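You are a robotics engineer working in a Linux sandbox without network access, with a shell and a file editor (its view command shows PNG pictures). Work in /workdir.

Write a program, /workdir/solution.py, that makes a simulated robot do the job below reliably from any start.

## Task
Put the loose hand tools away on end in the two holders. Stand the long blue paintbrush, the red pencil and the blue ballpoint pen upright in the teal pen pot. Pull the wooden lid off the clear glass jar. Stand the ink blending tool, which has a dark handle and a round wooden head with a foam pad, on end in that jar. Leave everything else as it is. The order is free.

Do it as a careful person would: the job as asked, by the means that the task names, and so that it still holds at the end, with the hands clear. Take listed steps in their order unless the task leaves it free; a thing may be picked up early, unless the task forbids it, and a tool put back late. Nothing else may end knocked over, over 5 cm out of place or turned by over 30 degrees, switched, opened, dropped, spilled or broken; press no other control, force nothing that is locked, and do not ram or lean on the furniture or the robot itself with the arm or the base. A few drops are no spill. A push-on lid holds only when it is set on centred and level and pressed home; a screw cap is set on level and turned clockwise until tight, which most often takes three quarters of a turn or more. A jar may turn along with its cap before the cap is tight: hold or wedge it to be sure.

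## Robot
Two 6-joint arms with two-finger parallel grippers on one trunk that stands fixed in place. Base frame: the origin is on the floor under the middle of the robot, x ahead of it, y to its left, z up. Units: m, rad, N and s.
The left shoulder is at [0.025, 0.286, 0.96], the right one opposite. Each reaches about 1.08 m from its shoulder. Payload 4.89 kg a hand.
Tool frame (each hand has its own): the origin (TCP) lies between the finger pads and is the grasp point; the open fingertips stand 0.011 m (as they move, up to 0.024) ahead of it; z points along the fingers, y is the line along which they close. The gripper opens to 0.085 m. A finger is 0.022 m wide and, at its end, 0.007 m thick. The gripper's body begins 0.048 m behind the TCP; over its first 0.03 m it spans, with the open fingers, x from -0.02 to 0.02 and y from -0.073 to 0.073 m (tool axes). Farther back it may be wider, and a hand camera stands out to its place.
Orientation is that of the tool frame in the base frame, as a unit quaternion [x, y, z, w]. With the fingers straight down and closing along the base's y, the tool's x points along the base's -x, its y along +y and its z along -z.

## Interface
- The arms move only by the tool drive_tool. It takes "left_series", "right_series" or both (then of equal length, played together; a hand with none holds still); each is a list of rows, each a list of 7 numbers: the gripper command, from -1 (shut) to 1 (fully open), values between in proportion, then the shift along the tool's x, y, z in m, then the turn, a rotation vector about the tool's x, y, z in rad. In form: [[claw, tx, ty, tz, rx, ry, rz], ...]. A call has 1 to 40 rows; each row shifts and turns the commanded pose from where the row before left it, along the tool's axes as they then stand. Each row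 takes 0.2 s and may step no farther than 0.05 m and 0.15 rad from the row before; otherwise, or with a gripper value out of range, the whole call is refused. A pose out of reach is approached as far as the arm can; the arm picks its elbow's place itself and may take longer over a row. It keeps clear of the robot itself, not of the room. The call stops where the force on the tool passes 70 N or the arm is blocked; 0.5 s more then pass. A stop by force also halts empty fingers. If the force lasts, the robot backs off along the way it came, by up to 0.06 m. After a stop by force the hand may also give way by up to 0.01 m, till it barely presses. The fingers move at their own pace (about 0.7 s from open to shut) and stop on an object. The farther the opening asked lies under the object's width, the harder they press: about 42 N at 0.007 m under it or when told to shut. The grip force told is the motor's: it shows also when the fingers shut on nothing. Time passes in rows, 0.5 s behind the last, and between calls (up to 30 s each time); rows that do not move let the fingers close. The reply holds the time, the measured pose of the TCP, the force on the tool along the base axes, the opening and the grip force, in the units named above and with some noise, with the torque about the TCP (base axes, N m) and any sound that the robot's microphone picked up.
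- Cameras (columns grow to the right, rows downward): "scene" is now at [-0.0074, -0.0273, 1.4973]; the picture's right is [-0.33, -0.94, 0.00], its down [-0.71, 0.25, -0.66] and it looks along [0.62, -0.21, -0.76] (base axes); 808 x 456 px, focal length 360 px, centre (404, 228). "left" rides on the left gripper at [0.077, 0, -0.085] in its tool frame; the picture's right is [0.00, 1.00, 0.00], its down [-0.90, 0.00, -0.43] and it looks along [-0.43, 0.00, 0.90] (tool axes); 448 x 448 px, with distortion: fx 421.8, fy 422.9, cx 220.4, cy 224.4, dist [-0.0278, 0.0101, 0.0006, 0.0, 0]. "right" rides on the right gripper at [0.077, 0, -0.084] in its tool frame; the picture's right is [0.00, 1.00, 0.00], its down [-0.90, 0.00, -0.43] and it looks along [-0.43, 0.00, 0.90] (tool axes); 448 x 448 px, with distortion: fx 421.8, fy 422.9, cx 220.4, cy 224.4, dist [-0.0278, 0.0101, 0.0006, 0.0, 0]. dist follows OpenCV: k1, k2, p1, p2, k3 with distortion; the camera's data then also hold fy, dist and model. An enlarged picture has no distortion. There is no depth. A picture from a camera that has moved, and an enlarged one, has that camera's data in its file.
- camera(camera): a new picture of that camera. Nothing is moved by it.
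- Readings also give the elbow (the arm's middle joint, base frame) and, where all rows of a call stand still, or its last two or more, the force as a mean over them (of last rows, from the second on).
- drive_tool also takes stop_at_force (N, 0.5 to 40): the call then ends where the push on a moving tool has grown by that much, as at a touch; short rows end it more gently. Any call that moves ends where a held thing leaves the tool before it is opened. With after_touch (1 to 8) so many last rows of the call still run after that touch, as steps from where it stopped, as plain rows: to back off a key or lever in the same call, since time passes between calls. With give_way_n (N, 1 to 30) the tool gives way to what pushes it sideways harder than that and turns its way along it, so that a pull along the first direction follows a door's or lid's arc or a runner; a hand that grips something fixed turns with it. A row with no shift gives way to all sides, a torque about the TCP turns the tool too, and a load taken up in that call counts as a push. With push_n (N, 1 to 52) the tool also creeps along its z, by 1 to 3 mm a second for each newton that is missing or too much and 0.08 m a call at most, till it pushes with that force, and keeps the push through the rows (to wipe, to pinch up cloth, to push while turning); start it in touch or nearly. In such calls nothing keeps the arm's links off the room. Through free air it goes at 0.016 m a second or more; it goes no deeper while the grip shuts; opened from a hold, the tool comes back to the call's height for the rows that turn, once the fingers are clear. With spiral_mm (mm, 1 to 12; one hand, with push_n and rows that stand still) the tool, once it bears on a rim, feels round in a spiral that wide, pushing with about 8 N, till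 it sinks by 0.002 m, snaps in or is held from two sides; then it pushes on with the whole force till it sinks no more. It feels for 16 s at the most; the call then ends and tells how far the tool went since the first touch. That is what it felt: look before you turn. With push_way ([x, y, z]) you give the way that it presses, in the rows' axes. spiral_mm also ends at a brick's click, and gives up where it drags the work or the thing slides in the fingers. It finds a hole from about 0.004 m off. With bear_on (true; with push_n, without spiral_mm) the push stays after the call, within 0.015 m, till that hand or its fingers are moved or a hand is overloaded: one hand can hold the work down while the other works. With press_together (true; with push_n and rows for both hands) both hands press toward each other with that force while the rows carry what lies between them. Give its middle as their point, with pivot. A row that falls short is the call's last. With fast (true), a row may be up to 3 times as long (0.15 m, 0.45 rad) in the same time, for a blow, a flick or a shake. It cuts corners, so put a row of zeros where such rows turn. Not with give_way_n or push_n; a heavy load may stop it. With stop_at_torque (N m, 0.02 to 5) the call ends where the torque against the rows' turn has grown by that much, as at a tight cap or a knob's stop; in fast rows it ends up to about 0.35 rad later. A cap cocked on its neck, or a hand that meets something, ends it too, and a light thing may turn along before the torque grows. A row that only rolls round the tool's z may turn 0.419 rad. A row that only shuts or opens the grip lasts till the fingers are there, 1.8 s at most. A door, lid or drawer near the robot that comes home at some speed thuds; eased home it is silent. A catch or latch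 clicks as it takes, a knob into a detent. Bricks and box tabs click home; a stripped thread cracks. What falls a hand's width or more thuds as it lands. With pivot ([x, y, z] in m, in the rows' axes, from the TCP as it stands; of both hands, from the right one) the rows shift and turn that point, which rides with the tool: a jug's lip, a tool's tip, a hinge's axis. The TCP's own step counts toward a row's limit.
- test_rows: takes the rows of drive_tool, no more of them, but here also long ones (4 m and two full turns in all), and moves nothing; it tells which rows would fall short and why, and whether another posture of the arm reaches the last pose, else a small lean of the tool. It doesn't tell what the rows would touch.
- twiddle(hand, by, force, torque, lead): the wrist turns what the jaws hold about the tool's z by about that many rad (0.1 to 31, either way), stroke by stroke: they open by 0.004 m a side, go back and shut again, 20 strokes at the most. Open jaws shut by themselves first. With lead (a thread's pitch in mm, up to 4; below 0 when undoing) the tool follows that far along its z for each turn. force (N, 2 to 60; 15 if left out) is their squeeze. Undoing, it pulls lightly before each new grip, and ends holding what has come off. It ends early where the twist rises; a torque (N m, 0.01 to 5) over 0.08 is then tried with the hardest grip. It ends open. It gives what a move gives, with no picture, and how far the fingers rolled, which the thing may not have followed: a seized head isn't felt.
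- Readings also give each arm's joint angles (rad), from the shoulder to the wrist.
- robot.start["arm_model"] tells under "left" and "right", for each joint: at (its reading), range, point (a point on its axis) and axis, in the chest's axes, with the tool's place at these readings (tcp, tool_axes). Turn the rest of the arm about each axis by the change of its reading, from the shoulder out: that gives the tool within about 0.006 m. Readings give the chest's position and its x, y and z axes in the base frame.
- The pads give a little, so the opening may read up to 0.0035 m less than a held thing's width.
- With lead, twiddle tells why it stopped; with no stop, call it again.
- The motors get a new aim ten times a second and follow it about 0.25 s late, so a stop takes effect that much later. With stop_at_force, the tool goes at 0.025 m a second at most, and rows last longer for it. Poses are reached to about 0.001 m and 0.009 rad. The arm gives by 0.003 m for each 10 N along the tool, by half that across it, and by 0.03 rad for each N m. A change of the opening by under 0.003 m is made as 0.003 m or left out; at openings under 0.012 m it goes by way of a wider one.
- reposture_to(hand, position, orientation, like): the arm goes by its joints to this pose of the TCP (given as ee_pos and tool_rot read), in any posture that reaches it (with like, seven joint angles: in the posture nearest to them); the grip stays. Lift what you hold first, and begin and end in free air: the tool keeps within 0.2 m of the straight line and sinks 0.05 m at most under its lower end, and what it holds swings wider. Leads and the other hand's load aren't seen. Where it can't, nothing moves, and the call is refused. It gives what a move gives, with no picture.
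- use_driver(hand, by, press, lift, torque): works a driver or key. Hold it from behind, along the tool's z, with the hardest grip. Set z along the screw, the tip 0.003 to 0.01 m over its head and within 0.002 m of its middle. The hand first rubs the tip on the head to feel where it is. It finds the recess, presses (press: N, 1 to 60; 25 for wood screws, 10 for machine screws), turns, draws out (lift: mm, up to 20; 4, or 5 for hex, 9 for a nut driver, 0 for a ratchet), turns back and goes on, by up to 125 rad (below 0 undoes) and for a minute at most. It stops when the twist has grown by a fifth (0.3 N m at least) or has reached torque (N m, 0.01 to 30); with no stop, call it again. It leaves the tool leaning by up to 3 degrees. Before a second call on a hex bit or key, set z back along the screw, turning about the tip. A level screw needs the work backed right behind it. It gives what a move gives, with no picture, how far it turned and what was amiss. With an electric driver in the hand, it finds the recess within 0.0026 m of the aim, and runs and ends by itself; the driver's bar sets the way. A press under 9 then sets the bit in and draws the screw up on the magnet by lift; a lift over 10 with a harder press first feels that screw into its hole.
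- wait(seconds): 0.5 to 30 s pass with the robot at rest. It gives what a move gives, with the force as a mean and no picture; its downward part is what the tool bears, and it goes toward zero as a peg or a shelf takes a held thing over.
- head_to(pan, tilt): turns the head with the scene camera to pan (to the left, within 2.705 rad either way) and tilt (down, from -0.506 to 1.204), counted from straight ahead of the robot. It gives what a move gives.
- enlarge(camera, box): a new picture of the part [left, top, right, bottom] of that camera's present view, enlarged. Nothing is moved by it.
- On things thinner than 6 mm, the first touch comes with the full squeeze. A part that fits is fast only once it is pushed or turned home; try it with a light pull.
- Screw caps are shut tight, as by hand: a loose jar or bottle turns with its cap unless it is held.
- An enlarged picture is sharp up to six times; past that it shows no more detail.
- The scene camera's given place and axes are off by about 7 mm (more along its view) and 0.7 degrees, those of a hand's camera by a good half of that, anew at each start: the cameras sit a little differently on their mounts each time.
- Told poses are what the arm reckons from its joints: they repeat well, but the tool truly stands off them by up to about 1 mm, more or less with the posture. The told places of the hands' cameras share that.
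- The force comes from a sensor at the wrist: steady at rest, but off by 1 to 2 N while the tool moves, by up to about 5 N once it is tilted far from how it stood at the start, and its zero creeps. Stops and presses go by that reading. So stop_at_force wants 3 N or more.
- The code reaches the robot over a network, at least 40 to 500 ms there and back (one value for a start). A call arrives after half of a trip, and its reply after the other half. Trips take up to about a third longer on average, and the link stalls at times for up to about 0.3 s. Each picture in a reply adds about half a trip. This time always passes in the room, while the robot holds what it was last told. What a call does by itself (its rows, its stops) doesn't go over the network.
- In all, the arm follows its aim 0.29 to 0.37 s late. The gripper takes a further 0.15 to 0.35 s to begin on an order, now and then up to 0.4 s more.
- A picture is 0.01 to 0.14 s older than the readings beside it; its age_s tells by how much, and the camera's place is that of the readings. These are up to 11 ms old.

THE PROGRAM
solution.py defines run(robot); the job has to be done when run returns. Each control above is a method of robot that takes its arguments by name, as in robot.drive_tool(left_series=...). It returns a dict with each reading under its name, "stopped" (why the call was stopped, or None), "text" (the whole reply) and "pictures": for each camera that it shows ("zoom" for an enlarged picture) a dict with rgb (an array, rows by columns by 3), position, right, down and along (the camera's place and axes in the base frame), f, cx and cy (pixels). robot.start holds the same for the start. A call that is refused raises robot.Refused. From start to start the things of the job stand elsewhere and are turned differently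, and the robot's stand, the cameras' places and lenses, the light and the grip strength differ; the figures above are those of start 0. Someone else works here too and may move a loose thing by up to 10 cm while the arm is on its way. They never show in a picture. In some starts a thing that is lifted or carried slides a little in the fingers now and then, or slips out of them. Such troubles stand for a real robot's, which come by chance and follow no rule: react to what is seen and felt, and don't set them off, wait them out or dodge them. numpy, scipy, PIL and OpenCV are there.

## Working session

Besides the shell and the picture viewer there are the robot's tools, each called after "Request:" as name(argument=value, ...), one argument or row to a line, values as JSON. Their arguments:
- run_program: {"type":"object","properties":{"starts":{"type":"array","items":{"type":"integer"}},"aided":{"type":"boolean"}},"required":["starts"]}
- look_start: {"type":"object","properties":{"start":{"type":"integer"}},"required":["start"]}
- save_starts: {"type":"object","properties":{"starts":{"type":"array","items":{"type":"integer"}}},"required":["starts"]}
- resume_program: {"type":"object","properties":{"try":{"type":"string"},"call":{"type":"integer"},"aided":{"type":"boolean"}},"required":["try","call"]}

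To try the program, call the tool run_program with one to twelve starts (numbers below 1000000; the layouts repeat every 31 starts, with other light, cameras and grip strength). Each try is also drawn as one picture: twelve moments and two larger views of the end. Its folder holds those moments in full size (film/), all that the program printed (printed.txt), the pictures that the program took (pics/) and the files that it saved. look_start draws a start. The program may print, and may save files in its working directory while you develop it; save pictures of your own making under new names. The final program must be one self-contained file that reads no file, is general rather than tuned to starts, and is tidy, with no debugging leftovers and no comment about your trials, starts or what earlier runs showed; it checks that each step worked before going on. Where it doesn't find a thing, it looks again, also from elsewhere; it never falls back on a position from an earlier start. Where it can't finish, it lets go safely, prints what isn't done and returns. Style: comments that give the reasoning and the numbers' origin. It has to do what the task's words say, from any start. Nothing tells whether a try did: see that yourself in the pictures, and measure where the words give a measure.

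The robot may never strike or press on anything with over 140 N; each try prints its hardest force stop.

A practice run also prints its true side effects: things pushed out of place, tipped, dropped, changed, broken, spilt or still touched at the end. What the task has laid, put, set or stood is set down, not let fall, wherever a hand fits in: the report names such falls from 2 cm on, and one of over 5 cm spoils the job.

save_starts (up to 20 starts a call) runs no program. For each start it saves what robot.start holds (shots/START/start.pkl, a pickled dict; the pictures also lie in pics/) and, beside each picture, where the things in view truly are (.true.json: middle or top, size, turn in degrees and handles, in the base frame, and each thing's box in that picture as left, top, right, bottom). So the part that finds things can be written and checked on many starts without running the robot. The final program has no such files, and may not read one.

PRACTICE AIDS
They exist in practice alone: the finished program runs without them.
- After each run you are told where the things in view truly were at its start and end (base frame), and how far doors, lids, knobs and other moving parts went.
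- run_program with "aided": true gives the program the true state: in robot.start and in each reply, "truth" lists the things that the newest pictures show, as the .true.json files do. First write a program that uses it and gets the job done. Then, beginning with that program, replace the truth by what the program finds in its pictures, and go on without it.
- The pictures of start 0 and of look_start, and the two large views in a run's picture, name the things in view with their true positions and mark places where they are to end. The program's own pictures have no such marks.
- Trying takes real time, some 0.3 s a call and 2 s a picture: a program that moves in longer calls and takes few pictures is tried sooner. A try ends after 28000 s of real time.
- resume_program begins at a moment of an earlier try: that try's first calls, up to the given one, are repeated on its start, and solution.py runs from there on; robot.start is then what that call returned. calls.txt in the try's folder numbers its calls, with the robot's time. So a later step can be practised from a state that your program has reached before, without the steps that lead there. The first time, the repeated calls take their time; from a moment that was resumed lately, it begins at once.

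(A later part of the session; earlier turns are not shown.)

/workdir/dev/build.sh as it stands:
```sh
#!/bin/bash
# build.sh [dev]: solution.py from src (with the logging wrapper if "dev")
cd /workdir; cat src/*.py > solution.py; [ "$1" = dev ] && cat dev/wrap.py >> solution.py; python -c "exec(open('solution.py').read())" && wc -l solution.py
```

```bash
cd /workdir && head -c 1500 runs/042_start499/calls.txt; echo; awk 'NR>=95 && NR<=200' runs/042_start499/calls.txt | cut -c1-150; ls runs/042_start499/pics | sed -n 1,200p | tr '\n' ' '
```

```text
1 0.2 s test_rows
2 3.6 s drive_tool
3 4.0 s test_rows
4 5.9 s drive_tool
5 7.3 s head_to
6 7.6 s camera
7 8.1 s enlarge
8 8.7 s enlarge
9 9.3 s enlarge
10 17.9 s test_rows
11 20.9 s drive_tool
12 21.2 s camera
13 22.0 s test_rows
14 25.0 s drive_tool
15 25.3 s camera
16 26.0 s test_rows
17 28.6 s drive_tool
18 28.9 s camera
19 29.6 s test_rows
20 38.0 s drive_tool
21 38.4 s camera
22 39.0 s test_rows
23 41.6 s drive_tool
24 41.9 s camera
25 42.6 s test_rows
26 45.6 s drive_tool
27 45.9 s camera
28 50.7 s test_rows
29 53.5 s drive_tool
30 53.9 s test_rows
31 57.1 s drive_tool
32 57.4 s camera
33 58.1 s test_rows
34 61.1 s drive_tool
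35 61.4 s camera
36 62.0 s test_rows
37 65.0 s drive_tool
38 65.3 s camera
39 66.1 s test_rows
40 74.9 s drive_tool
41 75.2 s camera
42 75.9 s test_rows
43 78.5 s drive_tool
44 78.8 s camera
45 79.5 s test_rows
46 82.5 s drive_tool
47 82.8 s camera
48 88.5 s test_rows
49 91.5 s drive_tool
50 92.2 s test_rows
51 96.0 s drive_tool
52 96.3 s camera
53 97.1 s test_rows
54 100.9 s drive_tool
55 101.2 s enlarge
56 101.9 s enlarge
57 102.5 s enlarge
58 103.1 s enlarge
59 113.7 s test_rows
60 116.3 s drive_tool
61 116.6 s camera
62 117.5 s test_rows
63 120.1 s drive_tool
64 121.5 s test_rows
65 125.7 s drive_tool
66 126.0 s camera
67 128.7 s drive_tool
68 134.3 s drive_tool
69 136.8 s drive_tool
70 139.2 s drive_tool
71 147.9 s drive_tool
72 152.9 s drive_tool
73 153.2 s test_rows
74 156.8 s drive_tool
75 160.6 s drive_tool
76 162.7 s drive_tool
77 171.8 
95 215.7 s enlarge
96 223.5 s test_rows
97 227.2 s drive_tool
98 227.6 s camera
99 228.4 s test_rows
100 232.2 s drive_tool
101 232.6 s test_rows
102 237.1 s drive_tool
103 237.3 s camera
104 239.8 s drive_tool
105 244.2 s drive_tool
106 246.0 s drive_tool
107 247.8 s drive_tool
108 252.1 s drive_tool
109 253.9 s drive_tool
110 255.7 s drive_tool
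111 260.0 s drive_tool
112 261.8 s drive_tool
113 263.6 s drive_tool
114 267.7 s drive_tool
115 269.5 s drive_tool
116 271.3 s drive_tool
117 275.6 s drive_tool
118 277.4 s drive_tool
119 280.6 s drive_tool
120 284.4 s drive_tool
121 284.7 s test_rows
122 286.6 s drive_tool
123 286.9 s test_rows
124 291.3 s drive_tool
125 291.6 s enlarge
126 292.2 s enlarge
127 292.8 s enlarge
128 302.1 s test_rows
129 306.3 s drive_tool
130 306.6 s camera
131 307.7 s test_rows
132 311.5 s drive_tool
133 311.8 s camera
134 312.5 s test_rows
135 318.9 s drive_tool
136 319.3 s test_rows
137 323.8 s drive_tool
138 324.1 s camera
139 326.8 s drive_tool
140 334.0 s drive_tool
141 336.7 s drive_tool
142 337.1 s test_rows
143 341.3 s drive_tool
144 341.7 s camera
145 342.5 s test_rows
146 346.7 s drive_tool
147 349.1 s drive_tool
148 356.9 s drive_tool
149 361.4 s drive_tool
150 363.0 s drive_tool
151 365.4 s drive_tool
152 365.8 s test_rows
153 368.3 s drive_tool
154 368.6 s enlarge
155 369.2 s enlarge
156 369.8 s enlarge
157 377.6 s test_rows
158 380.2 s drive_tool
159 380.5 s camera
160 381.6 s test_rows
161 384.2 s drive_tool
162 384.6 s test_rows
163 387.8 s drive_tool
164 388.1 s camera
165 390.4 s test_rows
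166 393.8 s drive_tool
167 398.1 s test_rows
168 401.5 s drive_tool
169 401.8 s camera
170 403.8 s drive_tool
171 406.6 s drive_tool
172 409.4 s drive_tool
173 411.2 s drive_tool
174 413.2 s drive_tool
175 415.4 s drive_tool
176 415.7 s test_rows
177 420.5 s drive_tool
178 420.9 s test_rows
179 425.4 s drive_tool
180 427.2 s drive_tool
181 431.0 s drive_tool
182 433.6 s drive_tool
183 436.3 s drive_tool
184 438.1 s drive_tool
185 440.3 s drive_tool
186 440.7 s test_rows
187 444.7 s drive_tool
188 445.1 s test_rows
189 453.4 s drive_tool
190 453.9 s test_rows
191 459.1 s drive_tool
192 459.4 s camera
193 460.3 s test_rows
194 465.5 s drive_tool
195 467.3 s drive_tool
196 472.4 s drive_tool
197 478.4 s drive_tool
198 478.8 s test_rows
199 484.0 s drive_tool
200 484.3 s camera
000_left.json 000_left.png 000_right.json 000_right.png 000_scene.json 000_scene.png 007_scene.json 007_scene.png 008_zoom.json 008_zoom.png 009_zoom.json 009_zoom.png 010_zoom.json 010_zoom.png 014_left.json 014_left.png 018_left.json 018_left.png 021_left.json 021_left.png 025_left.json 025_left.png 028_left.json 028_left.png 032_left.json 032_left.png 039_right.json 039_right.png 042_right.json 042_right.png 046_right.json 046_right.png 050_right.json 050_right.png 053_right.json 053_right.png 057_right.json 057_right.png 064_right.json 064_right.png 067_zoom.json 067_zoom.png 069_zoom.json 069_zoom.png 070_zoom.json 070_zoom.png 071_zoom.json 071_zoom.png 075_right.json 075_right.png 081_right.json 081_right.png 116_zoom.json 116_zoom.png 117_zoom.json 117_zoom.png 118_zoom.json 118_zoom.png 122_left.json 122_left.png 128_right.json 128_right.png 153_zoom.json 153_zoom.png 154_zoom.json 154_zoom.png 155_zoom.json 155_zoom.png 159_left.json 159_left.png 162_left.json 162_left.png 168_right.json 168_right.png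 175_left.json 175_left.png 186_zoom.json 186_zoom.png 187_zoom.json 187_zoom.png 188_zoom.json 188_zoom.png 192_right.json 192_right.png 197_left.json 197_left.png 203_left.json 203_left.png 228_left.json 228_left.png 237_left.json 237_left.png 248_right.json 248_right.png 251_right.json 251_right.png 254_zoom.json 254_zoom.png 255_zoom.json 255_zoom.png 256_zoom.json 256_zoom.png 260_right.json 260_right.png 263_right.json 263_right.png 272_left.json 272_left.png 275_right.json 275_right.png 301_right.json 301_right.png 309_right.json 309_right.png 320_left.json 320_left.png 325_right.json 325_right.png 328_zoom.json 328_zoom.png 330_zoom.json 330_zoom.png 331_zoom.json 331_zoom.png 335_right.json 335_right.png 338_right.json 338_right.png 346_left.json 346_left.png 349_right.json 349_right.png 374_right.json 374_right.png 384_right.json 384_right.png 394_left.json 394_left.png 400_right.json 400_right.png 403_zoom.json 403_zoom.png 404_zoom.json 404_zoom.png 405_zoom.json 405_zoom.png 409_right.json 409_right.png 414_left.json 414_left.png 423_left.json 423_left.png 426_right.json 426_right.png 451_right.json 451_right.png 461_right.json 461_right.png 471_right.json 471_right.png 476_left.json 476_left.png 480_zoom.json 480_zoom.png 481_zoom.json 481_zoom.png 482_zoom.json 482_zoom.png 485_right.json 485_right.png 488_right.json 488_right.png 493_left.json 493_left.png 498_right.json 498_right.png 501_zoom.json 501_zoom.png 502_zoom.json 502_zoom.png 503_zoom.json 503_zoom.png 
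```

```bash
cd /workdir/runs/042_start499/pics && python ../../../dev/tile.py /workdir/view/jar499.png 3 1.0 122_left.png 128_right.png 159_left.png 162_left.png 168_right.png 175_left.png; cd /workdir; grep -n "def feel" -A32 src/30_motion.py; grep -n "def spot_can" -A45 src/60_eyes.py
```

```text
195:    def feel(self, hand, goal, last):
196-        """Go straight toward a pose, creeping over the last stretch. Tells if a touch stopped it.
197-
198-        The force reading is 2 N off in motion, so 5 N is the least that is surely a touch. A
199-        stop comes 0.35 s late, which at this creep is 0.002 m.
200-        """
201-        way = goal[:3, 3] - self.pose(hand)[:3, 3]
202-        near = shifted(goal, -last * unit(way))
203-        if np.linalg.norm(way) > last + 0.003 and self.line(hand, near, 0.12, stop_at_force=7):
204-            return True
205-        return bool(self.line(hand, goal, 0.025, stop_at_force=5))
206-
207-    def grip(self, hand, opening):
208-        """Drive the fingers toward an opening and return the width that they stop at."""
209-        self.asked[hand] = opening
210-        self.drive(hand, np.zeros((2, 6)))
211-        return self.width(hand)
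212-
213-    def ways(self, hand, start, goal, slides, cans):
214-        """Paths of joint angles that keep clear, the best first.
215-
216-        They do so too with the load shifted in the hand by any of `slides`. The best are simple,
217-        and go little sideways where one of `cans` may have been moved to: the wrist would not
218-        feel that it pushes one along.
219-        """
220-        arm = self.arms[hand]
221-        loads = [self.load[hand] + np.append(slide, 0) for slide in [np.zeros(3), *slides]]
222-
223-        def gaps(q):
224-            return np.stack([self.clearance(hand, q, load=load) for load in loads], -1)
225-
226-        ends, at_ends = arm.forward(np.array([start, goal])), gaps(np.array([start, goal]))
227-
71:    def spot_can(self, pictures, name, near, reach):
72-        """Like fit_can; for the jar it also notes whether the lid is on."""
73-        if name == "jar" and self.lid_pulled and "lid" not in self.room.cans:
74-            lid_on_jar = self.fit_can(pictures, "closed jar", self.room.cans["jar"].centre, 0.015)
75-            self.lid_pulled = lid_on_jar is None
76-        closed = name == "jar" and not self.lid_pulled
77-        centre = self.fit_can(pictures, "closed jar" if closed else name, near, reach)
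78-        if centre is not None:
79-            self.room.put_can(name, centre, closed)
80-        return centre
81-
82-    def spot_tools(self, pictures, near, reach):
83-        """The lines of the tools that are loose within reach of a point, by name.
84-
85-        Three of them are blue. The surest fit goes first and claims its pixels.
86-        """
87-        def claim(tool, line):
88-            for picture in pictures:
89-                picture.erase(tool, line)
90-
91-        def best_fit(tool):
92-            finders = [find_lying] + [find_standing] * (tool.holder == "jar")
93-            region = self.room.region(near, reach)
94-            return best_of(find(picture, tool, *region) for picture in pictures for find in finders)
95-
96-        for picture, can in itertools.product(pictures, self.room.cans.values()):
97-            picture.hide(silhouette(picture, can.centre, 0, can.height)[0])
98-        placed = self.room.inside("pot") + self.room.inside("jar")
99-        for name in placed:
100-            claim(*self.room.tools[name])
101-        fits, found = {tool: best_fit(tool) for tool in TOOLS if tool.name not in placed}, {}
102-        while fits:
103-            tool = max(fits, key=lambda tool: fits[tool][1])
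104-            line, score = fits.pop(tool)
105-            if score < LEAST_TOOL_FIT:
106-                break
107-            found[tool.name] = line
108-            claim(tool, line)
109-            for other, (rival, _) in fits.items():
110-                if rival is not None and flat_distance(other.middle(rival), tool.middle(line)) < 0.15:
111-                    fits[other] = best_fit(other)
112-        return found
113-
114-    def spot(self, picture, name, near, reach):
115-        """Find a thing within reach of a point and enter it in the room. Returns its middle, or None."""
116-        if name not in TOOL_NAMED:
```

View /workdir/view/jar499.png

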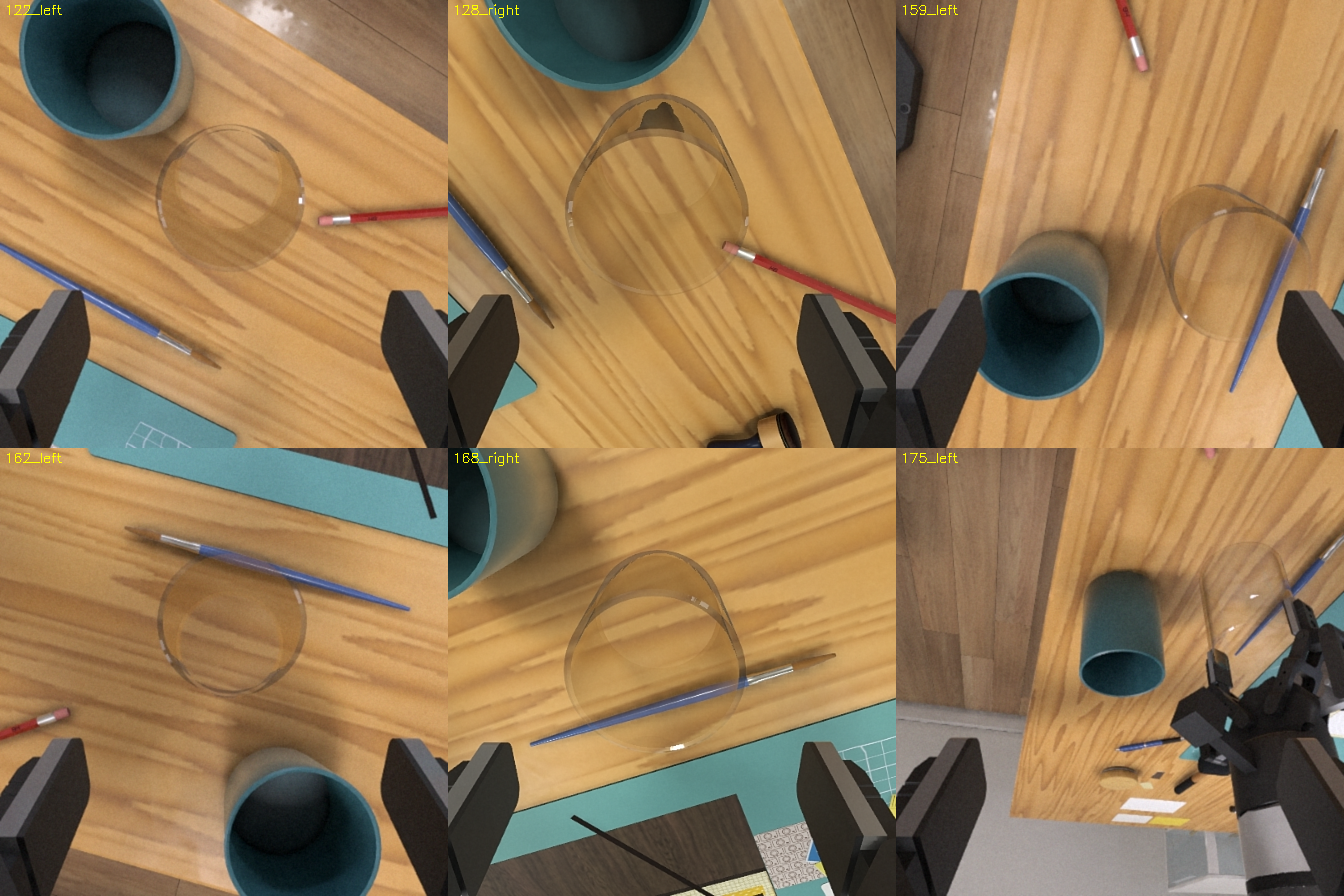

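```bash
cd /workdir && cp solution.py solution_final_042.py.bak && cp -r src src_v11 && cat > solution.py <<'E'
import numpy as np
def run(robot):
    s=robot.start
    print({k:np.round(s[k],4).tolist() for k in ('right_ee_pos','right_tool_rot','right_wrist_force') if k in s}, s.get('stopped'))
    for c in ('scene','right'):
        r=robot.camera(camera=c)
        for t in r.get('truth',[]):
            if any(w in str(t.get('name','')) for w in ('jar','pot')): print(c,t)
E
```

```text
(no output)
```

Request:
resume_program(
  try="042_start499",
  call=104,
  aided=true,
)

```text
start 499: the program ran to its end; ended at 241 s after 2 calls; force stops 0; side effects: button jar was pushed out of place; picture: runs/043_start499/film.png
truly, at the start (base frame, m): art brush middle [0.87, 0.013, 0.765], turned 89.0 degrees; teal pen pot middle [0.704, -0.039, 0.809], turned -159.0 degrees; pencil middle [0.679, 0.199, 0.764], turned 124.0 degrees; pen middle [0.852, -0.376, 0.765], turned 38.0 degrees; glass storage jar middle [0.7, -0.436, 0.807], turned 179.0 degrees; ink blending tool middle [0.794, 0.31, 0.775], turned -90.0 degrees; lid middle [0.7, -0.436, 0.857], turned 179.0 degrees; brown card offcut middle [0.919, -0.536, 0.76], turned -90.0 degrees
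truly, at the end (base frame, m): art brush middle [0.87, 0.013, 0.765], turned 89.0 degrees; teal pen pot middle [0.704, -0.039, 0.809], turned -159.0 degrees; pencil middle [0.679, 0.199, 0.764], turned 124.0 degrees; glass storage jar middle [0.807, 0.026, 0.807], turned -180.0 degrees; ink blending tool middle [0.794, 0.31, 0.775], turned -90.0 degrees; bottom page margin middle [0.991, -0.121, 0.762], turned to 0.0 degrees (shut -150.0, open 150.0); blue banner die-cut middle [1.044, 0.104, 0.762], turned -90.0 degrees; beige camera print card middle [1.05, 0.056, 0.762], turned -90.0 degrees; yellow ticket die-cut middle [1.057, 0.14, 0.763], turned -90.0 degrees; lower page margin middle [1.036, -0.121, 0.762], turned to -0.0 degrees (shut -150.0, open 150.0); dark brown paper strip middle [1.074, -0.025, 0.763], its own corners [[1.204, 0.054, 0.762], [0.941, -0.099, 0.762], [0.944, -0.104, 0.762], [1.207, 0.05, 0.762]], 100% lying open; yellow tab die-cut middle [1.083, 0.085, 0.763], turned -90.0 degrees
truly, parts that move: press crank turns from 0 (shut) to 360 (open) degrees: 0 at the start, 0 to 0 on the way, 0 at the end; bottom page margin turns from -150 (shut) to 150 (open) degrees: 0 at the start, 0 to 0 on the way, 0 at the end; lower page margin turns from -150 (shut) to 150 (open) degrees: -0 at the start, -0 to -0 on the way, -0 at the end
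{'right_ee_pos': [0.7343, 0.0519, 0.8775], 'right_tool_rot': [-0.5, 0.866, 0.0, 0.003], 'right_wrist_force': [0.4, 0.3, 0.1]} None
scene {'name': 'teal pen pot', 'centre': [0.704, -0.039, 0.809], 'size': [0.08, 0.08, 0.098], 'yaw': -159.0, 'tilt': 0, 'foot_top_z': [0.76, 0.858]}
scene {'name': 'glass storage jar', 'centre': [0.807, 0.026, 0.807], 'size': [0.08, 0.08, 0.094], 'yaw': -180.0, 'tilt': 0, 'foot_top_z': [0.76, 0.854]}
right {'name': 'teal pen pot', 'centre': [0.704, -0.039, 0.809], 'size': [0.08, 0.08, 0.098], 'yaw': -159.0, 'tilt': 0, 'foot_top_z': [0.76, 0.858]}
right {'name': 'glass storage jar', 'centre': [0.807, 0.026, 0.807], 'size': [0.08, 0.08, 0.094], 'yaw': -180.0, 'tilt': 0, 'foot_top_z': [0.76, 0.854]}
```

```bash
cd /workdir && dev/build.sh && md5sum solution.py solution_final_042.py.bak runs/042_start494/solution.py
```

```text
2276 solution.py
a3920c555a9edd9ea0aa39252b892123  solution.py
a3920c555a9edd9ea0aa39252b892123  solution_final_042.py.bak
a3920c555a9edd9ea0aa39252b892123  runs/042_start494/solution.py
```

Request:
run_program(
  starts=[506,507,508,509,510,511,512,513,514,515,516,517],
)

```text
start 506: the program ran to its end; ended at 807 s after 393 calls; force stops 0; side effects: none; picture: runs/044_start506/film.png
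truly, at the start (base frame, m): art brush middle [0.708, 0.099, 0.765], turned -98.0 degrees; teal pen pot middle [0.899, -0.062, 0.809], turned -145.0 degrees; pencil middle [0.879, 0.173, 0.764], turned 116.0 degrees; pen middle [0.726, -0.449, 0.765], turned -45.0 degrees; glass storage jar middle [0.748, -0.213, 0.807], turned 155.0 degrees; ink blending tool middle [0.844, 0.31, 0.775], turned -90.0 degrees; lid middle [0.748, -0.213, 0.857], turned 155.0 degrees
truly, at the end (base frame, m): art brush middle [0.898, -0.102, 0.876], turned -81.0 degrees; teal pen pot middle [0.899, -0.066, 0.809], turned -143.0 degrees; pencil middle [0.873, -0.049, 0.849], turned 145.0 degrees; pen middle [0.911, -0.042, 0.834], turned -121.0 degrees; glass storage jar middle [0.749, -0.213, 0.807], turned 155.0 degrees; ink blending tool middle [0.747, -0.222, 0.805], turned -171.0 degrees
truly, parts that move: press crank turns from 0 (shut) to 360 (open) degrees: 0 at the start, 0 to 0 on the way, 0 at the end; bottom page margin turns from -150 (shut) to 150 (open) degrees: 0 at the start, 0 to 0 on the way, 0 at the end; lower page margin turns from -150 (shut) to 150 (open) degrees: -0 at the start, -0 to -0 on the way, -0 at the end; embossing folder lid turns from 0 (shut) to 78 (open) degrees: -0 at the start, -0 to -0 on the way, -0 at the end; press bed slides from 0 (shut) to 165 (open) mm: 0 at the start, 0 to 0 on the way, 0 at the end
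The job is done.

start 507: the program ran to its end; ended at 1035 s after 441 calls; force stops 0; side effects: none; picture: runs/044_start507/film.png
truly, at the start (base frame, m): art brush middle [0.765, 0.006, 0.765], turned 88.0 degrees; teal pen pot middle [0.745, -0.177, 0.809], turned -2.0 degrees; pencil middle [0.639, -0.029, 0.764], turned 145.0 degrees; pen middle [0.613, -0.363, 0.765], turned 122.0 degrees; glass storage jar middle [0.734, -0.405, 0.807], turned -25.0 degrees; ink blending tool middle [0.744, 0.26, 0.775], turned -90.0 degrees; lid middle [0.734, -0.405, 0.857], turned -25.0 degrees
truly, at the end (base frame, m): art brush middle [0.743, -0.215, 0.876], turned -84.0 degrees; teal pen pot middle [0.745, -0.18, 0.809], turned -3.0 degrees; pencil middle [0.718, -0.164, 0.849], turned 152.0 degrees; pen middle [0.759, -0.157, 0.834], turned -121.0 degrees; glass storage jar middle [0.736, -0.405, 0.807], turned -25.0 degrees; ink blending tool middle [0.738, -0.399, 0.805], turned -126.0 degrees; lid middle [0.652, 0.21, 0.773], turned -65.0 degrees
truly, parts that move: embossing folder lid turns from 0 (shut) to 78 (open) degrees: -0 at the start, -0 to -0 on the way, -0 at the end; press bed slides from 0 (shut) to 165 (open) mm: 0 at the start, 0 to 0 on the way, 0 at the end; press crank turns from 0 (shut) to 360 (open) degrees: 0 at the start, 0 to 0 on the way, 0 at the end; bottom page margin turns from -150 (shut) to 150 (open) degrees: 0 at the start, 0 to 0 on the way, 0 at the end; lower page margin turns from -150 (shut) to 150 (open) degrees: -0 at the start, -0 to -0 on the way, -0 at the end
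The job is done.

start 508: the program ran to its end; ended at 800 s after 400 calls; force stops 0; side effects: none; picture: runs/044_start508/film.png
truly, at the start (base frame, m): art brush middle [0.841, 0.173, 0.765], turned -60.0 degrees; teal pen pot middle [0.714, 0.019, 0.809], turned 169.0 degrees; pencil middle [0.638, 0.249, 0.764], turned 90.0 degrees; pen middle [0.754, -0.338, 0.765], turned -6.0 degrees; glass storage jar middle [0.773, -0.124, 0.807], turned -157.0 degrees; ink blending tool middle [0.794, 0.36, 0.775], turned -90.0 degrees; lid middle [0.773, -0.124, 0.857], turned -157.0 degrees
truly, at the end (base frame, m): art brush middle [0.714, 0.057, 0.876], turned 102.0 degrees; teal pen pot middle [0.714, 0.022, 0.809], turned 167.0 degrees; pencil middle [0.683, 0.024, 0.849], turned -178.0 degrees; pen middle [0.714, -0.005, 0.834], turned 88.0 degrees; glass storage jar middle [0.776, -0.123, 0.807], turned -157.0 degrees; ink blending tool middle [0.78, -0.122, 0.805], turned -170.0 degrees
truly, parts that move: bottom page margin turns from -150 (shut) to 150 (open) degrees: 0 at the start, 0 to 0 on the way, 0 at the end; lower page margin turns from -150 (shut) to 150 (open) degrees: -0 at the start, -0 to -0 on the way, -0 at the end; embossing folder lid turns from 0 (shut) to 78 (open) degrees: -0 at the start, -0 to -0 on the way, -0 at the end; press bed slides from 0 (shut) to 165 (open) mm: 0 at the start, 0 to 0 on the way, 0 at the end; press crank turns from 0 (shut) to 360 (open) degrees: 0 at the start, 0 to 0 on the way, 0 at the end
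The job is done.

start 509: the program ran to its end; ended at 841 s after 390 calls; force stops 0; side effects: none; picture: runs/044_start509/film.png
truly, at the start (base frame, m): art brush middle [0.752, 0.244, 0.765], turned 3.0 degrees; teal pen pot middle [0.835, 0.028, 0.809], turned 173.0 degrees; pencil middle [0.815, 0.142, 0.764], turned -1.0 degrees; pen middle [0.82, -0.255, 0.765], turned -56.0 degrees; glass storage jar middle [0.671, -0.309, 0.807], turned -99.0 degrees; ink blending tool middle [0.794, 0.31, 0.775], turned -90.0 degrees; lid middle [0.671, -0.309, 0.857], turned -99.0 degrees
truly, at the end (base frame, m): art brush middle [0.833, 0.063, 0.876], turned 88.0 degrees; teal pen pot middle [0.833, 0.028, 0.809], turned 172.0 degrees; pencil middle [0.864, 0.029, 0.849], turned -2.0 degrees; pen middle [0.833, 0.002, 0.834], turned 86.0 degrees; glass storage jar middle [0.667, -0.311, 0.807], turned -99.0 degrees; ink blending tool middle [0.663, -0.304, 0.805], turned -171.0 degrees
truly, parts that move: press crank turns from 0 (shut) to 360 (open) degrees: 0 at the start, 0 to 0 on the way, 0 at the end; bottom page margin turns from -150 (shut) to 150 (open) degrees: 0 at the start, 0 to 0 on the way, 0 at the end; lower page margin turns from -150 (shut) to 150 (open) degrees: -0 at the start, -0 to -0 on the way, -0 at the end; embossing folder lid turns from 0 (shut) to 78 (open) degrees: -0 at the start, -0 to -0 on the way, -0 at the end; press bed slides from 0 (shut) to 165 (open) mm: 0 at the start, 0 to 0 on the way, 0 at the end
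The job is done.

start 510: the program ran to its end; ended at 865 s after 376 calls; force stops 0; side effects: none; picture: runs/044_start510/film.png
truly, at the start (base frame, m): art brush middle [0.866, 0.201, 0.765], turned -65.0 degrees; teal pen pot middle [0.916, -0.147, 0.809], turned 79.0 degrees; pencil middle [0.775, 0.201, 0.764], turned 87.0 degrees; pen middle [0.822, -0.367, 0.765], turned -91.0 degrees; glass storage jar middle [0.735, -0.163, 0.807], turned -142.0 degrees; ink blending tool middle [0.844, 0.36, 0.775], turned -90.0 degrees; lid middle [0.735, -0.163, 0.857], turned -142.0 degrees
truly, at the end (base frame, m): art brush middle [0.915, -0.186, 0.876], turned -84.0 degrees; teal pen pot middle [0.916, -0.151, 0.809], turned 79.0 degrees; pencil middle [0.947, -0.152, 0.849], turned -2.0 degrees; pen middle [0.9, -0.128, 0.834], turned -65.0 degrees; glass storage jar middle [0.734, -0.163, 0.807], turned -142.0 degrees; ink blending tool middle [0.742, -0.165, 0.805], turned 177.0 degrees
truly, parts that move: bottom page margin turns from -150 (shut) to 150 (open) degrees: 0 at the start, 0 to 0 on the way, 0 at the end; press crank turns from 0 (shut) to 360 (open) degrees: 0 at the start, 0 to 0 on the way, 0 at the end; lower page margin turns from -150 (shut) to 150 (open) degrees: -0 at the start, -0 to -0 on the way, -0 at the end; embossing folder lid turns from 0 (shut) to 78 (open) degrees: -0 at the start, -0 to -0 on the way, -0 at the end; press bed slides from 0 (shut) to 165 (open) mm: 0 at the start, 0 to 0 on the way, 0 at the end; dotted tape end turns from -70 (shut) to 70 (open) degrees: -0 at the start, -0 to -0 on the way, -0 at the end
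The job is done.

start 511: the program ran to its end; ended at 1226 s after 573 calls; force stops 0; side effects: none; picture: runs/044_start511/film.png
truly, at the start (base frame, m): art brush middle [0.73, 0.073, 0.765], turned 113.0 degrees; teal pen pot middle [0.826, -0.096, 0.809], turned -81.0 degrees; pencil middle [0.685, -0.09, 0.764], turned 26.0 degrees; pen middle [0.668, -0.348, 0.765], turned -74.0 degrees; glass storage jar middle [0.808, -0.327, 0.807], turned -40.0 degrees; ink blending tool middle [0.744, 0.31, 0.775], turned -90.0 degrees; lid middle [0.808, -0.327, 0.857], turned -40.0 degrees
truly, at the end (base frame, m): art brush middle [0.825, -0.136, 0.875], turned -76.0 degrees; teal pen pot middle [0.827, -0.101, 0.809], turned -84.0 degrees; pencil middle [0.801, -0.084, 0.849], turned 141.0 degrees; pen middle [0.826, -0.074, 0.834], turned -84.0 degrees; glass storage jar middle [0.808, -0.33, 0.807], turned -40.0 degrees; ink blending tool middle [0.811, -0.326, 0.805], turned -139.0 degrees; lid middle [0.779, -0.508, 0.773], turned -40.0 degrees
truly, parts that move: press crank turns from 0 (shut) to 360 (open) degrees: 0 at the start, 0 to 0 on the way, 0 at the end; bottom page margin turns from -150 (shut) to 150 (open) degrees: 0 at the start, 0 to 0 on the way, 0 at the end; lower page margin turns from -150 (shut) to 150 (open) degrees: -0 at the start, -0 to -0 on the way, -0 at the end; embossing folder lid turns from 0 (shut) to 78 (open) degrees: -0 at the start, -0 to -0 on the way, -0 at the end; press bed slides from 0 (shut) to 165 (open) mm: 0 at the start, 0 to 0 on the way, 0 at the end
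The job is done.

start 512: the program ran to its end; ended at 1072 s after 422 calls; force stops 0; side effects: none; picture: runs/044_start512/film.png
truly, at the start (base frame, m): art brush middle [0.632, -0.003, 0.765], turned 54.0 degrees; teal pen pot middle [0.78, -0.255, 0.809], turned 154.0 degrees; pencil middle [0.826, -0.09, 0.764], turned -89.0 degrees; pen middle [0.638, -0.29, 0.765], turned -80.0 degrees; glass storage jar middle [0.695, -0.454, 0.807], turned -103.0 degrees; ink blending tool middle [0.744, 0.26, 0.775], turned -90.0 degrees; lid middle [0.695, -0.454, 0.857], turned -103.0 degrees
truly, at the end (base frame, m): art brush middle [0.779, -0.294, 0.876], turned -82.0 degrees; teal pen pot middle [0.78, -0.259, 0.809], turned 154.0 degrees; pencil middle [0.749, -0.26, 0.849], turned -178.0 degrees; pen middle [0.793, -0.235, 0.834], turned -119.0 degrees; glass storage jar middle [0.693, -0.456, 0.807], turned -104.0 degrees; ink blending tool middle [0.699, -0.46, 0.805], turned 131.0 degrees
truly, parts that move: embossing folder lid turns from 0 (shut) to 78 (open) degrees: -0 at the start, -0 to -0 on the way, -0 at the end; press crank turns from 0 (shut) to 360 (open) degrees: 0 at the start, 0 to 0 on the way, 0 at the end; press bed slides from 0 (shut) to 165 (open) mm: 0 at the start, 0 to 0 on the way, 0 at the end; bottom page margin turns from -150 (shut) to 150 (open) degrees: 0 at the start, 0 to 0 on the way, 0 at the end; lower page margin turns from -150 (shut) to 150 (open) degrees: -0 at the start, -0 to -0 on the way, -0 at the end; dotted tape end turns from -70 (shut) to 70 (open) degrees: -0 at the start, -0 to -0 on the way, -0 at the end
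The job is done.

start 513: the program ran to its end; ended at 1302 s after 627 calls; force stops 0; side effects: button jar was pushed out of place; picture: runs/044_start513/film.png
truly, at the start (base frame, m): art brush middle [0.856, 0.248, 0.765], turned 4.0 degrees; teal pen pot middle [0.824, -0.135, 0.809], turned -66.0 degrees; pencil middle [0.681, 0.006, 0.764], turned -135.0 degrees; pen middle [0.67, -0.165, 0.765], turned 63.0 degrees; glass storage jar middle [0.842, -0.453, 0.807], turned 44.0 degrees; ink blending tool middle [0.794, 0.31, 0.775], turned -90.0 degrees; lid middle [0.842, -0.453, 0.857], turned 44.0 degrees
truly, at the end (base frame, m): art brush middle [0.845, -0.162, 0.876], turned -42.0 degrees; teal pen pot middle [0.829, -0.132, 0.809], turned -68.0 degrees; pencil middle [0.798, -0.133, 0.849], turned 180.0 degrees; pen middle [0.83, -0.105, 0.834], turned -93.0 degrees; glass storage jar middle [0.706, 0.131, 0.807], turned 45.0 degrees; ink blending tool middle [0.71, 0.137, 0.805], turned -170.0 degrees
truly, parts that move: press crank turns from 0 (shut) to 360 (open) degrees: 0 at the start, 0 to 0 on the way, 0 at the end; bottom page margin turns from -150 (shut) to 150 (open) degrees: 0 at the start, 0 to 0 on the way, 0 at the end; lower page margin turns from -150 (shut) to 150 (open) degrees: -0 at the start, -0 to -0 on the way, -0 at the end; embossing folder lid turns from 0 (shut) to 78 (open) degrees: -0 at the start, -0 to -0 on the way, -0 at the end; press bed slides from 0 (shut) to 165 (open) mm: 0 at the start, 0 to 0 on the way, 0 at the end; punch catch drawer slides from 0 (shut) to 100 (open) mm: 0 at the start, 0 to 0 on the way, 0 at the end
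Could not pull the lid off the jar: the right arm was stopped: stopped in row 17 (right hand): the held thing left the tool; the commanded pose is now the measured one
Could not put the jar back in its place: there is no way back for the jar
Could not put the jar back in its place: there is no way back for the jar
Could not put the jar back in its place: there is no way back for the jar
Could not put the jar back in its place: there is no way back for the jar
Could not put the jar back in its place: there is no way back for the jar
Could not put the jar back in its place: there is no way back for the jar
Could not put the jar back in its place: there is no way back for the jar
Not done: put the jar back in its place

start 514: the program ran to its end; ended at 1091 s after 412 calls; force stops 0; side effects: none; picture: runs/044_start514/film.png
truly, at the start (base frame, m): art brush middle [0.757, 0.112, 0.765], turned 95.0 degrees; teal pen pot middle [0.769, -0.139, 0.809], turned -82.0 degrees; pencil middle [0.672, 0.116, 0.764], turned -96.0 degrees; pen middle [0.75, -0.59, 0.765], turned -144.0 degrees; glass storage jar middle [0.797, -0.431, 0.807], turned -117.0 degrees; ink blending tool middle [0.744, 0.26, 0.775], turned -90.0 degrees; lid middle [0.797, -0.431, 0.857], turned -117.0 degrees
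truly, at the end (base frame, m): art brush middle [0.769, -0.175, 0.876], turned -95.0 degrees; teal pen pot middle [0.769, -0.141, 0.809], turned -81.0 degrees; pencil middle [0.738, -0.141, 0.849], turned 175.0 degrees; pen middle [0.783, -0.119, 0.834], turned -120.0 degrees; glass storage jar middle [0.796, -0.432, 0.807], turned -117.0 degrees; ink blending tool middle [0.795, -0.434, 0.805], turned 114.0 degrees; lid middle [0.661, -0.508, 0.773], turned -112.0 degrees
truly, parts that move: embossing folder lid turns from 0 (shut) to 78 (open) degrees: -0 at the start, -0 to -0 on the way, -0 at the end; press crank turns from 0 (shut) to 360 (open) degrees: 0 at the start, 0 to 0 on the way, 0 at the end; press bed slides from 0 (shut) to 165 (open) mm: 0 at the start, 0 to 0 on the way, 0 at the end; bottom page margin turns from -150 (shut) to 150 (open) degrees: 0 at the start, 0 to 0 on the way, 0 at the end; lower page margin turns from -150 (shut) to 150 (open) degrees: -0 at the start, -0 to -0 on the way, -0 at the end; leaf tape end turns from -70 (shut) to 70 (open) degrees: 0 at the start, 0 to 0 on the way, 0 at the end
The job is done.

start 515: the program ran to its end; ended at 848 s after 419 calls; force stops 0; side effects: none; picture: runs/044_start515/film.png
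truly, at the start (base frame, m): art brush middle [0.853, 0.293, 0.765], turned -179.0 degrees; teal pen pot middle [0.872, 0.162, 0.809], turned -175.0 degrees; pencil middle [0.712, 0.053, 0.764], turned 98.0 degrees; pen middle [0.825, -0.514, 0.765], turned 58.0 degrees; glass storage jar middle [0.727, -0.183, 0.807], turned -105.0 degrees; ink blending tool middle [0.794, 0.36, 0.775], turned -90.0 degrees; lid middle [0.727, -0.183, 0.857], turned -105.0 degrees
truly, at the end (base frame, m): art brush middle [0.825, 0.175, 0.875], turned 89.0 degrees; teal pen pot middle [0.824, 0.139, 0.809], turned -175.0 degrees; pencil middle [0.854, 0.139, 0.849], turned 4.0 degrees; pen middle [0.822, 0.113, 0.834], turned 97.0 degrees; glass storage jar middle [0.726, -0.183, 0.807], turned -105.0 degrees; ink blending tool middle [0.727, -0.181, 0.805], turned 175.0 degrees
truly, parts that move: embossing folder lid turns from 0 (shut) to 78 (open) degrees: -0 at the start, -0 to -0 on the way, -0 at the end; press crank turns from 0 (shut) to 360 (open) degrees: 0 at the start, 0 to 0 on the way, 0 at the end; press bed slides from 0 (shut) to 165 (open) mm: 0 at the start, 0 to 0 on the way, 0 at the end; bottom page margin turns from -150 (shut) to 150 (open) degrees: 0 at the start, 0 to 0 on the way, 0 at the end; lower page margin turns from -150 (shut) to 150 (open) degrees: -0 at the start, -0 to -0 on the way, -0 at the end; punch catch drawer slides from 0 (shut) to 100 (open) mm: 0 at the start, 0 to 0 on the way, 0 at the end
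The job is done.

start 516: the program ran to its end; ended at 1012 s after 428 calls; force stops 0; side effects: none; picture: runs/044_start516/film.png
truly, at the start (base frame, m): art brush middle [0.762, 0.06, 0.765], turned 82.0 degrees; teal pen pot middle [0.801, -0.121, 0.809], turned 144.0 degrees; pencil middle [0.637, 0.037, 0.764], turned -29.0 degrees; pen middle [0.634, -0.452, 0.765], turned -101.0 degrees; glass storage jar middle [0.727, -0.453, 0.807], turned -156.0 degrees; ink blending tool middle [0.744, 0.26, 0.775], turned -90.0 degrees; lid middle [0.727, -0.453, 0.857], turned -156.0 degrees
truly, at the end (base frame, m): art brush middle [0.803, -0.157, 0.876], turned -85.0 degrees; teal pen pot middle [0.801, -0.122, 0.809], turned 143.0 degrees; pencil middle [0.771, -0.122, 0.849], turned 176.0 degrees; pen middle [0.813, -0.099, 0.834], turned -119.0 degrees; glass storage jar middle [0.729, -0.453, 0.807], turned -156.0 degrees; ink blending tool middle [0.735, -0.446, 0.805], turned -137.0 degrees
truly, parts that move: embossing folder lid turns from 0 (shut) to 78 (open) degrees: -0 at the start, -0 to -0 on the way, -0 at the end; press bed slides from 0 (shut) to 165 (open) mm: 0 at the start, 0 to 0 on the way, 0 at the end; bottom page margin turns from -150 (shut) to 150 (open) degrees: 0 at the start, 0 to 0 on the way, 0 at the end; lower page margin turns from -150 (shut) to 150 (open) degrees: -0 at the start, -0 to -0 on the way, -0 at the end; press crank turns from 0 (shut) to 360 (open) degrees: 0 at the start, 0 to 0 on the way, 0 at the end
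The job is done.

start 517: the program ran to its end; ended at 923 s after 398 calls; force stops 0; side effects: none; picture: runs/044_start517/film.png
truly, at the start (base frame, m): art brush middle [0.878, 0.114, 0.765], turned -89.0 degrees; teal pen pot middle [0.826, -0.061, 0.809], turned -173.0 degrees; pencil middle [0.784, 0.093, 0.764], turned -124.0 degrees; pen middle [0.865, -0.385, 0.765], turned 22.0 degrees; glass storage jar middle [0.814, -0.17, 0.807], turned -112.0 degrees; ink blending tool middle [0.844, 0.31, 0.775], turned -90.0 degrees; lid middle [0.814, -0.17, 0.857], turned -112.0 degrees
truly, at the end (base frame, m): art brush middle [0.823, -0.099, 0.876], turned -81.0 degrees; teal pen pot middle [0.825, -0.064, 0.809], turned -172.0 degrees; pencil middle [0.856, -0.066, 0.849], turned 0.0 degrees; pen middle [0.822, -0.038, 0.834], turned -83.0 degrees; glass storage jar middle [0.814, -0.17, 0.807], turned -112.0 degrees; ink blending tool middle [0.814, -0.171, 0.805], turned -172.0 degrees; lid middle [0.76, -0.302, 0.773], turned -112.0 degrees
truly, parts that move: press crank turns from 0 (shut) to 360 (open) degrees: 0 at the start, 0 to 0 on the way, 0 at the end; embossing folder lid turns from 0 (shut) to 78 (open) degrees: -0 at the start, -0 to -0 on the way, -0 at the end; bottom page margin turns from -150 (shut) to 150 (open) degrees: 0 at the start, 0 to 0 on the way, 0 at the end; lower page margin turns from -150 (shut) to 150 (open) degrees: -0 at the start, -0 to -0 on the way, -0 at the end; press bed slides from 0 (shut) to 165 (open) mm: 0 at the start, 0 to 0 on the way, 0 at the end
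The job is done.
```

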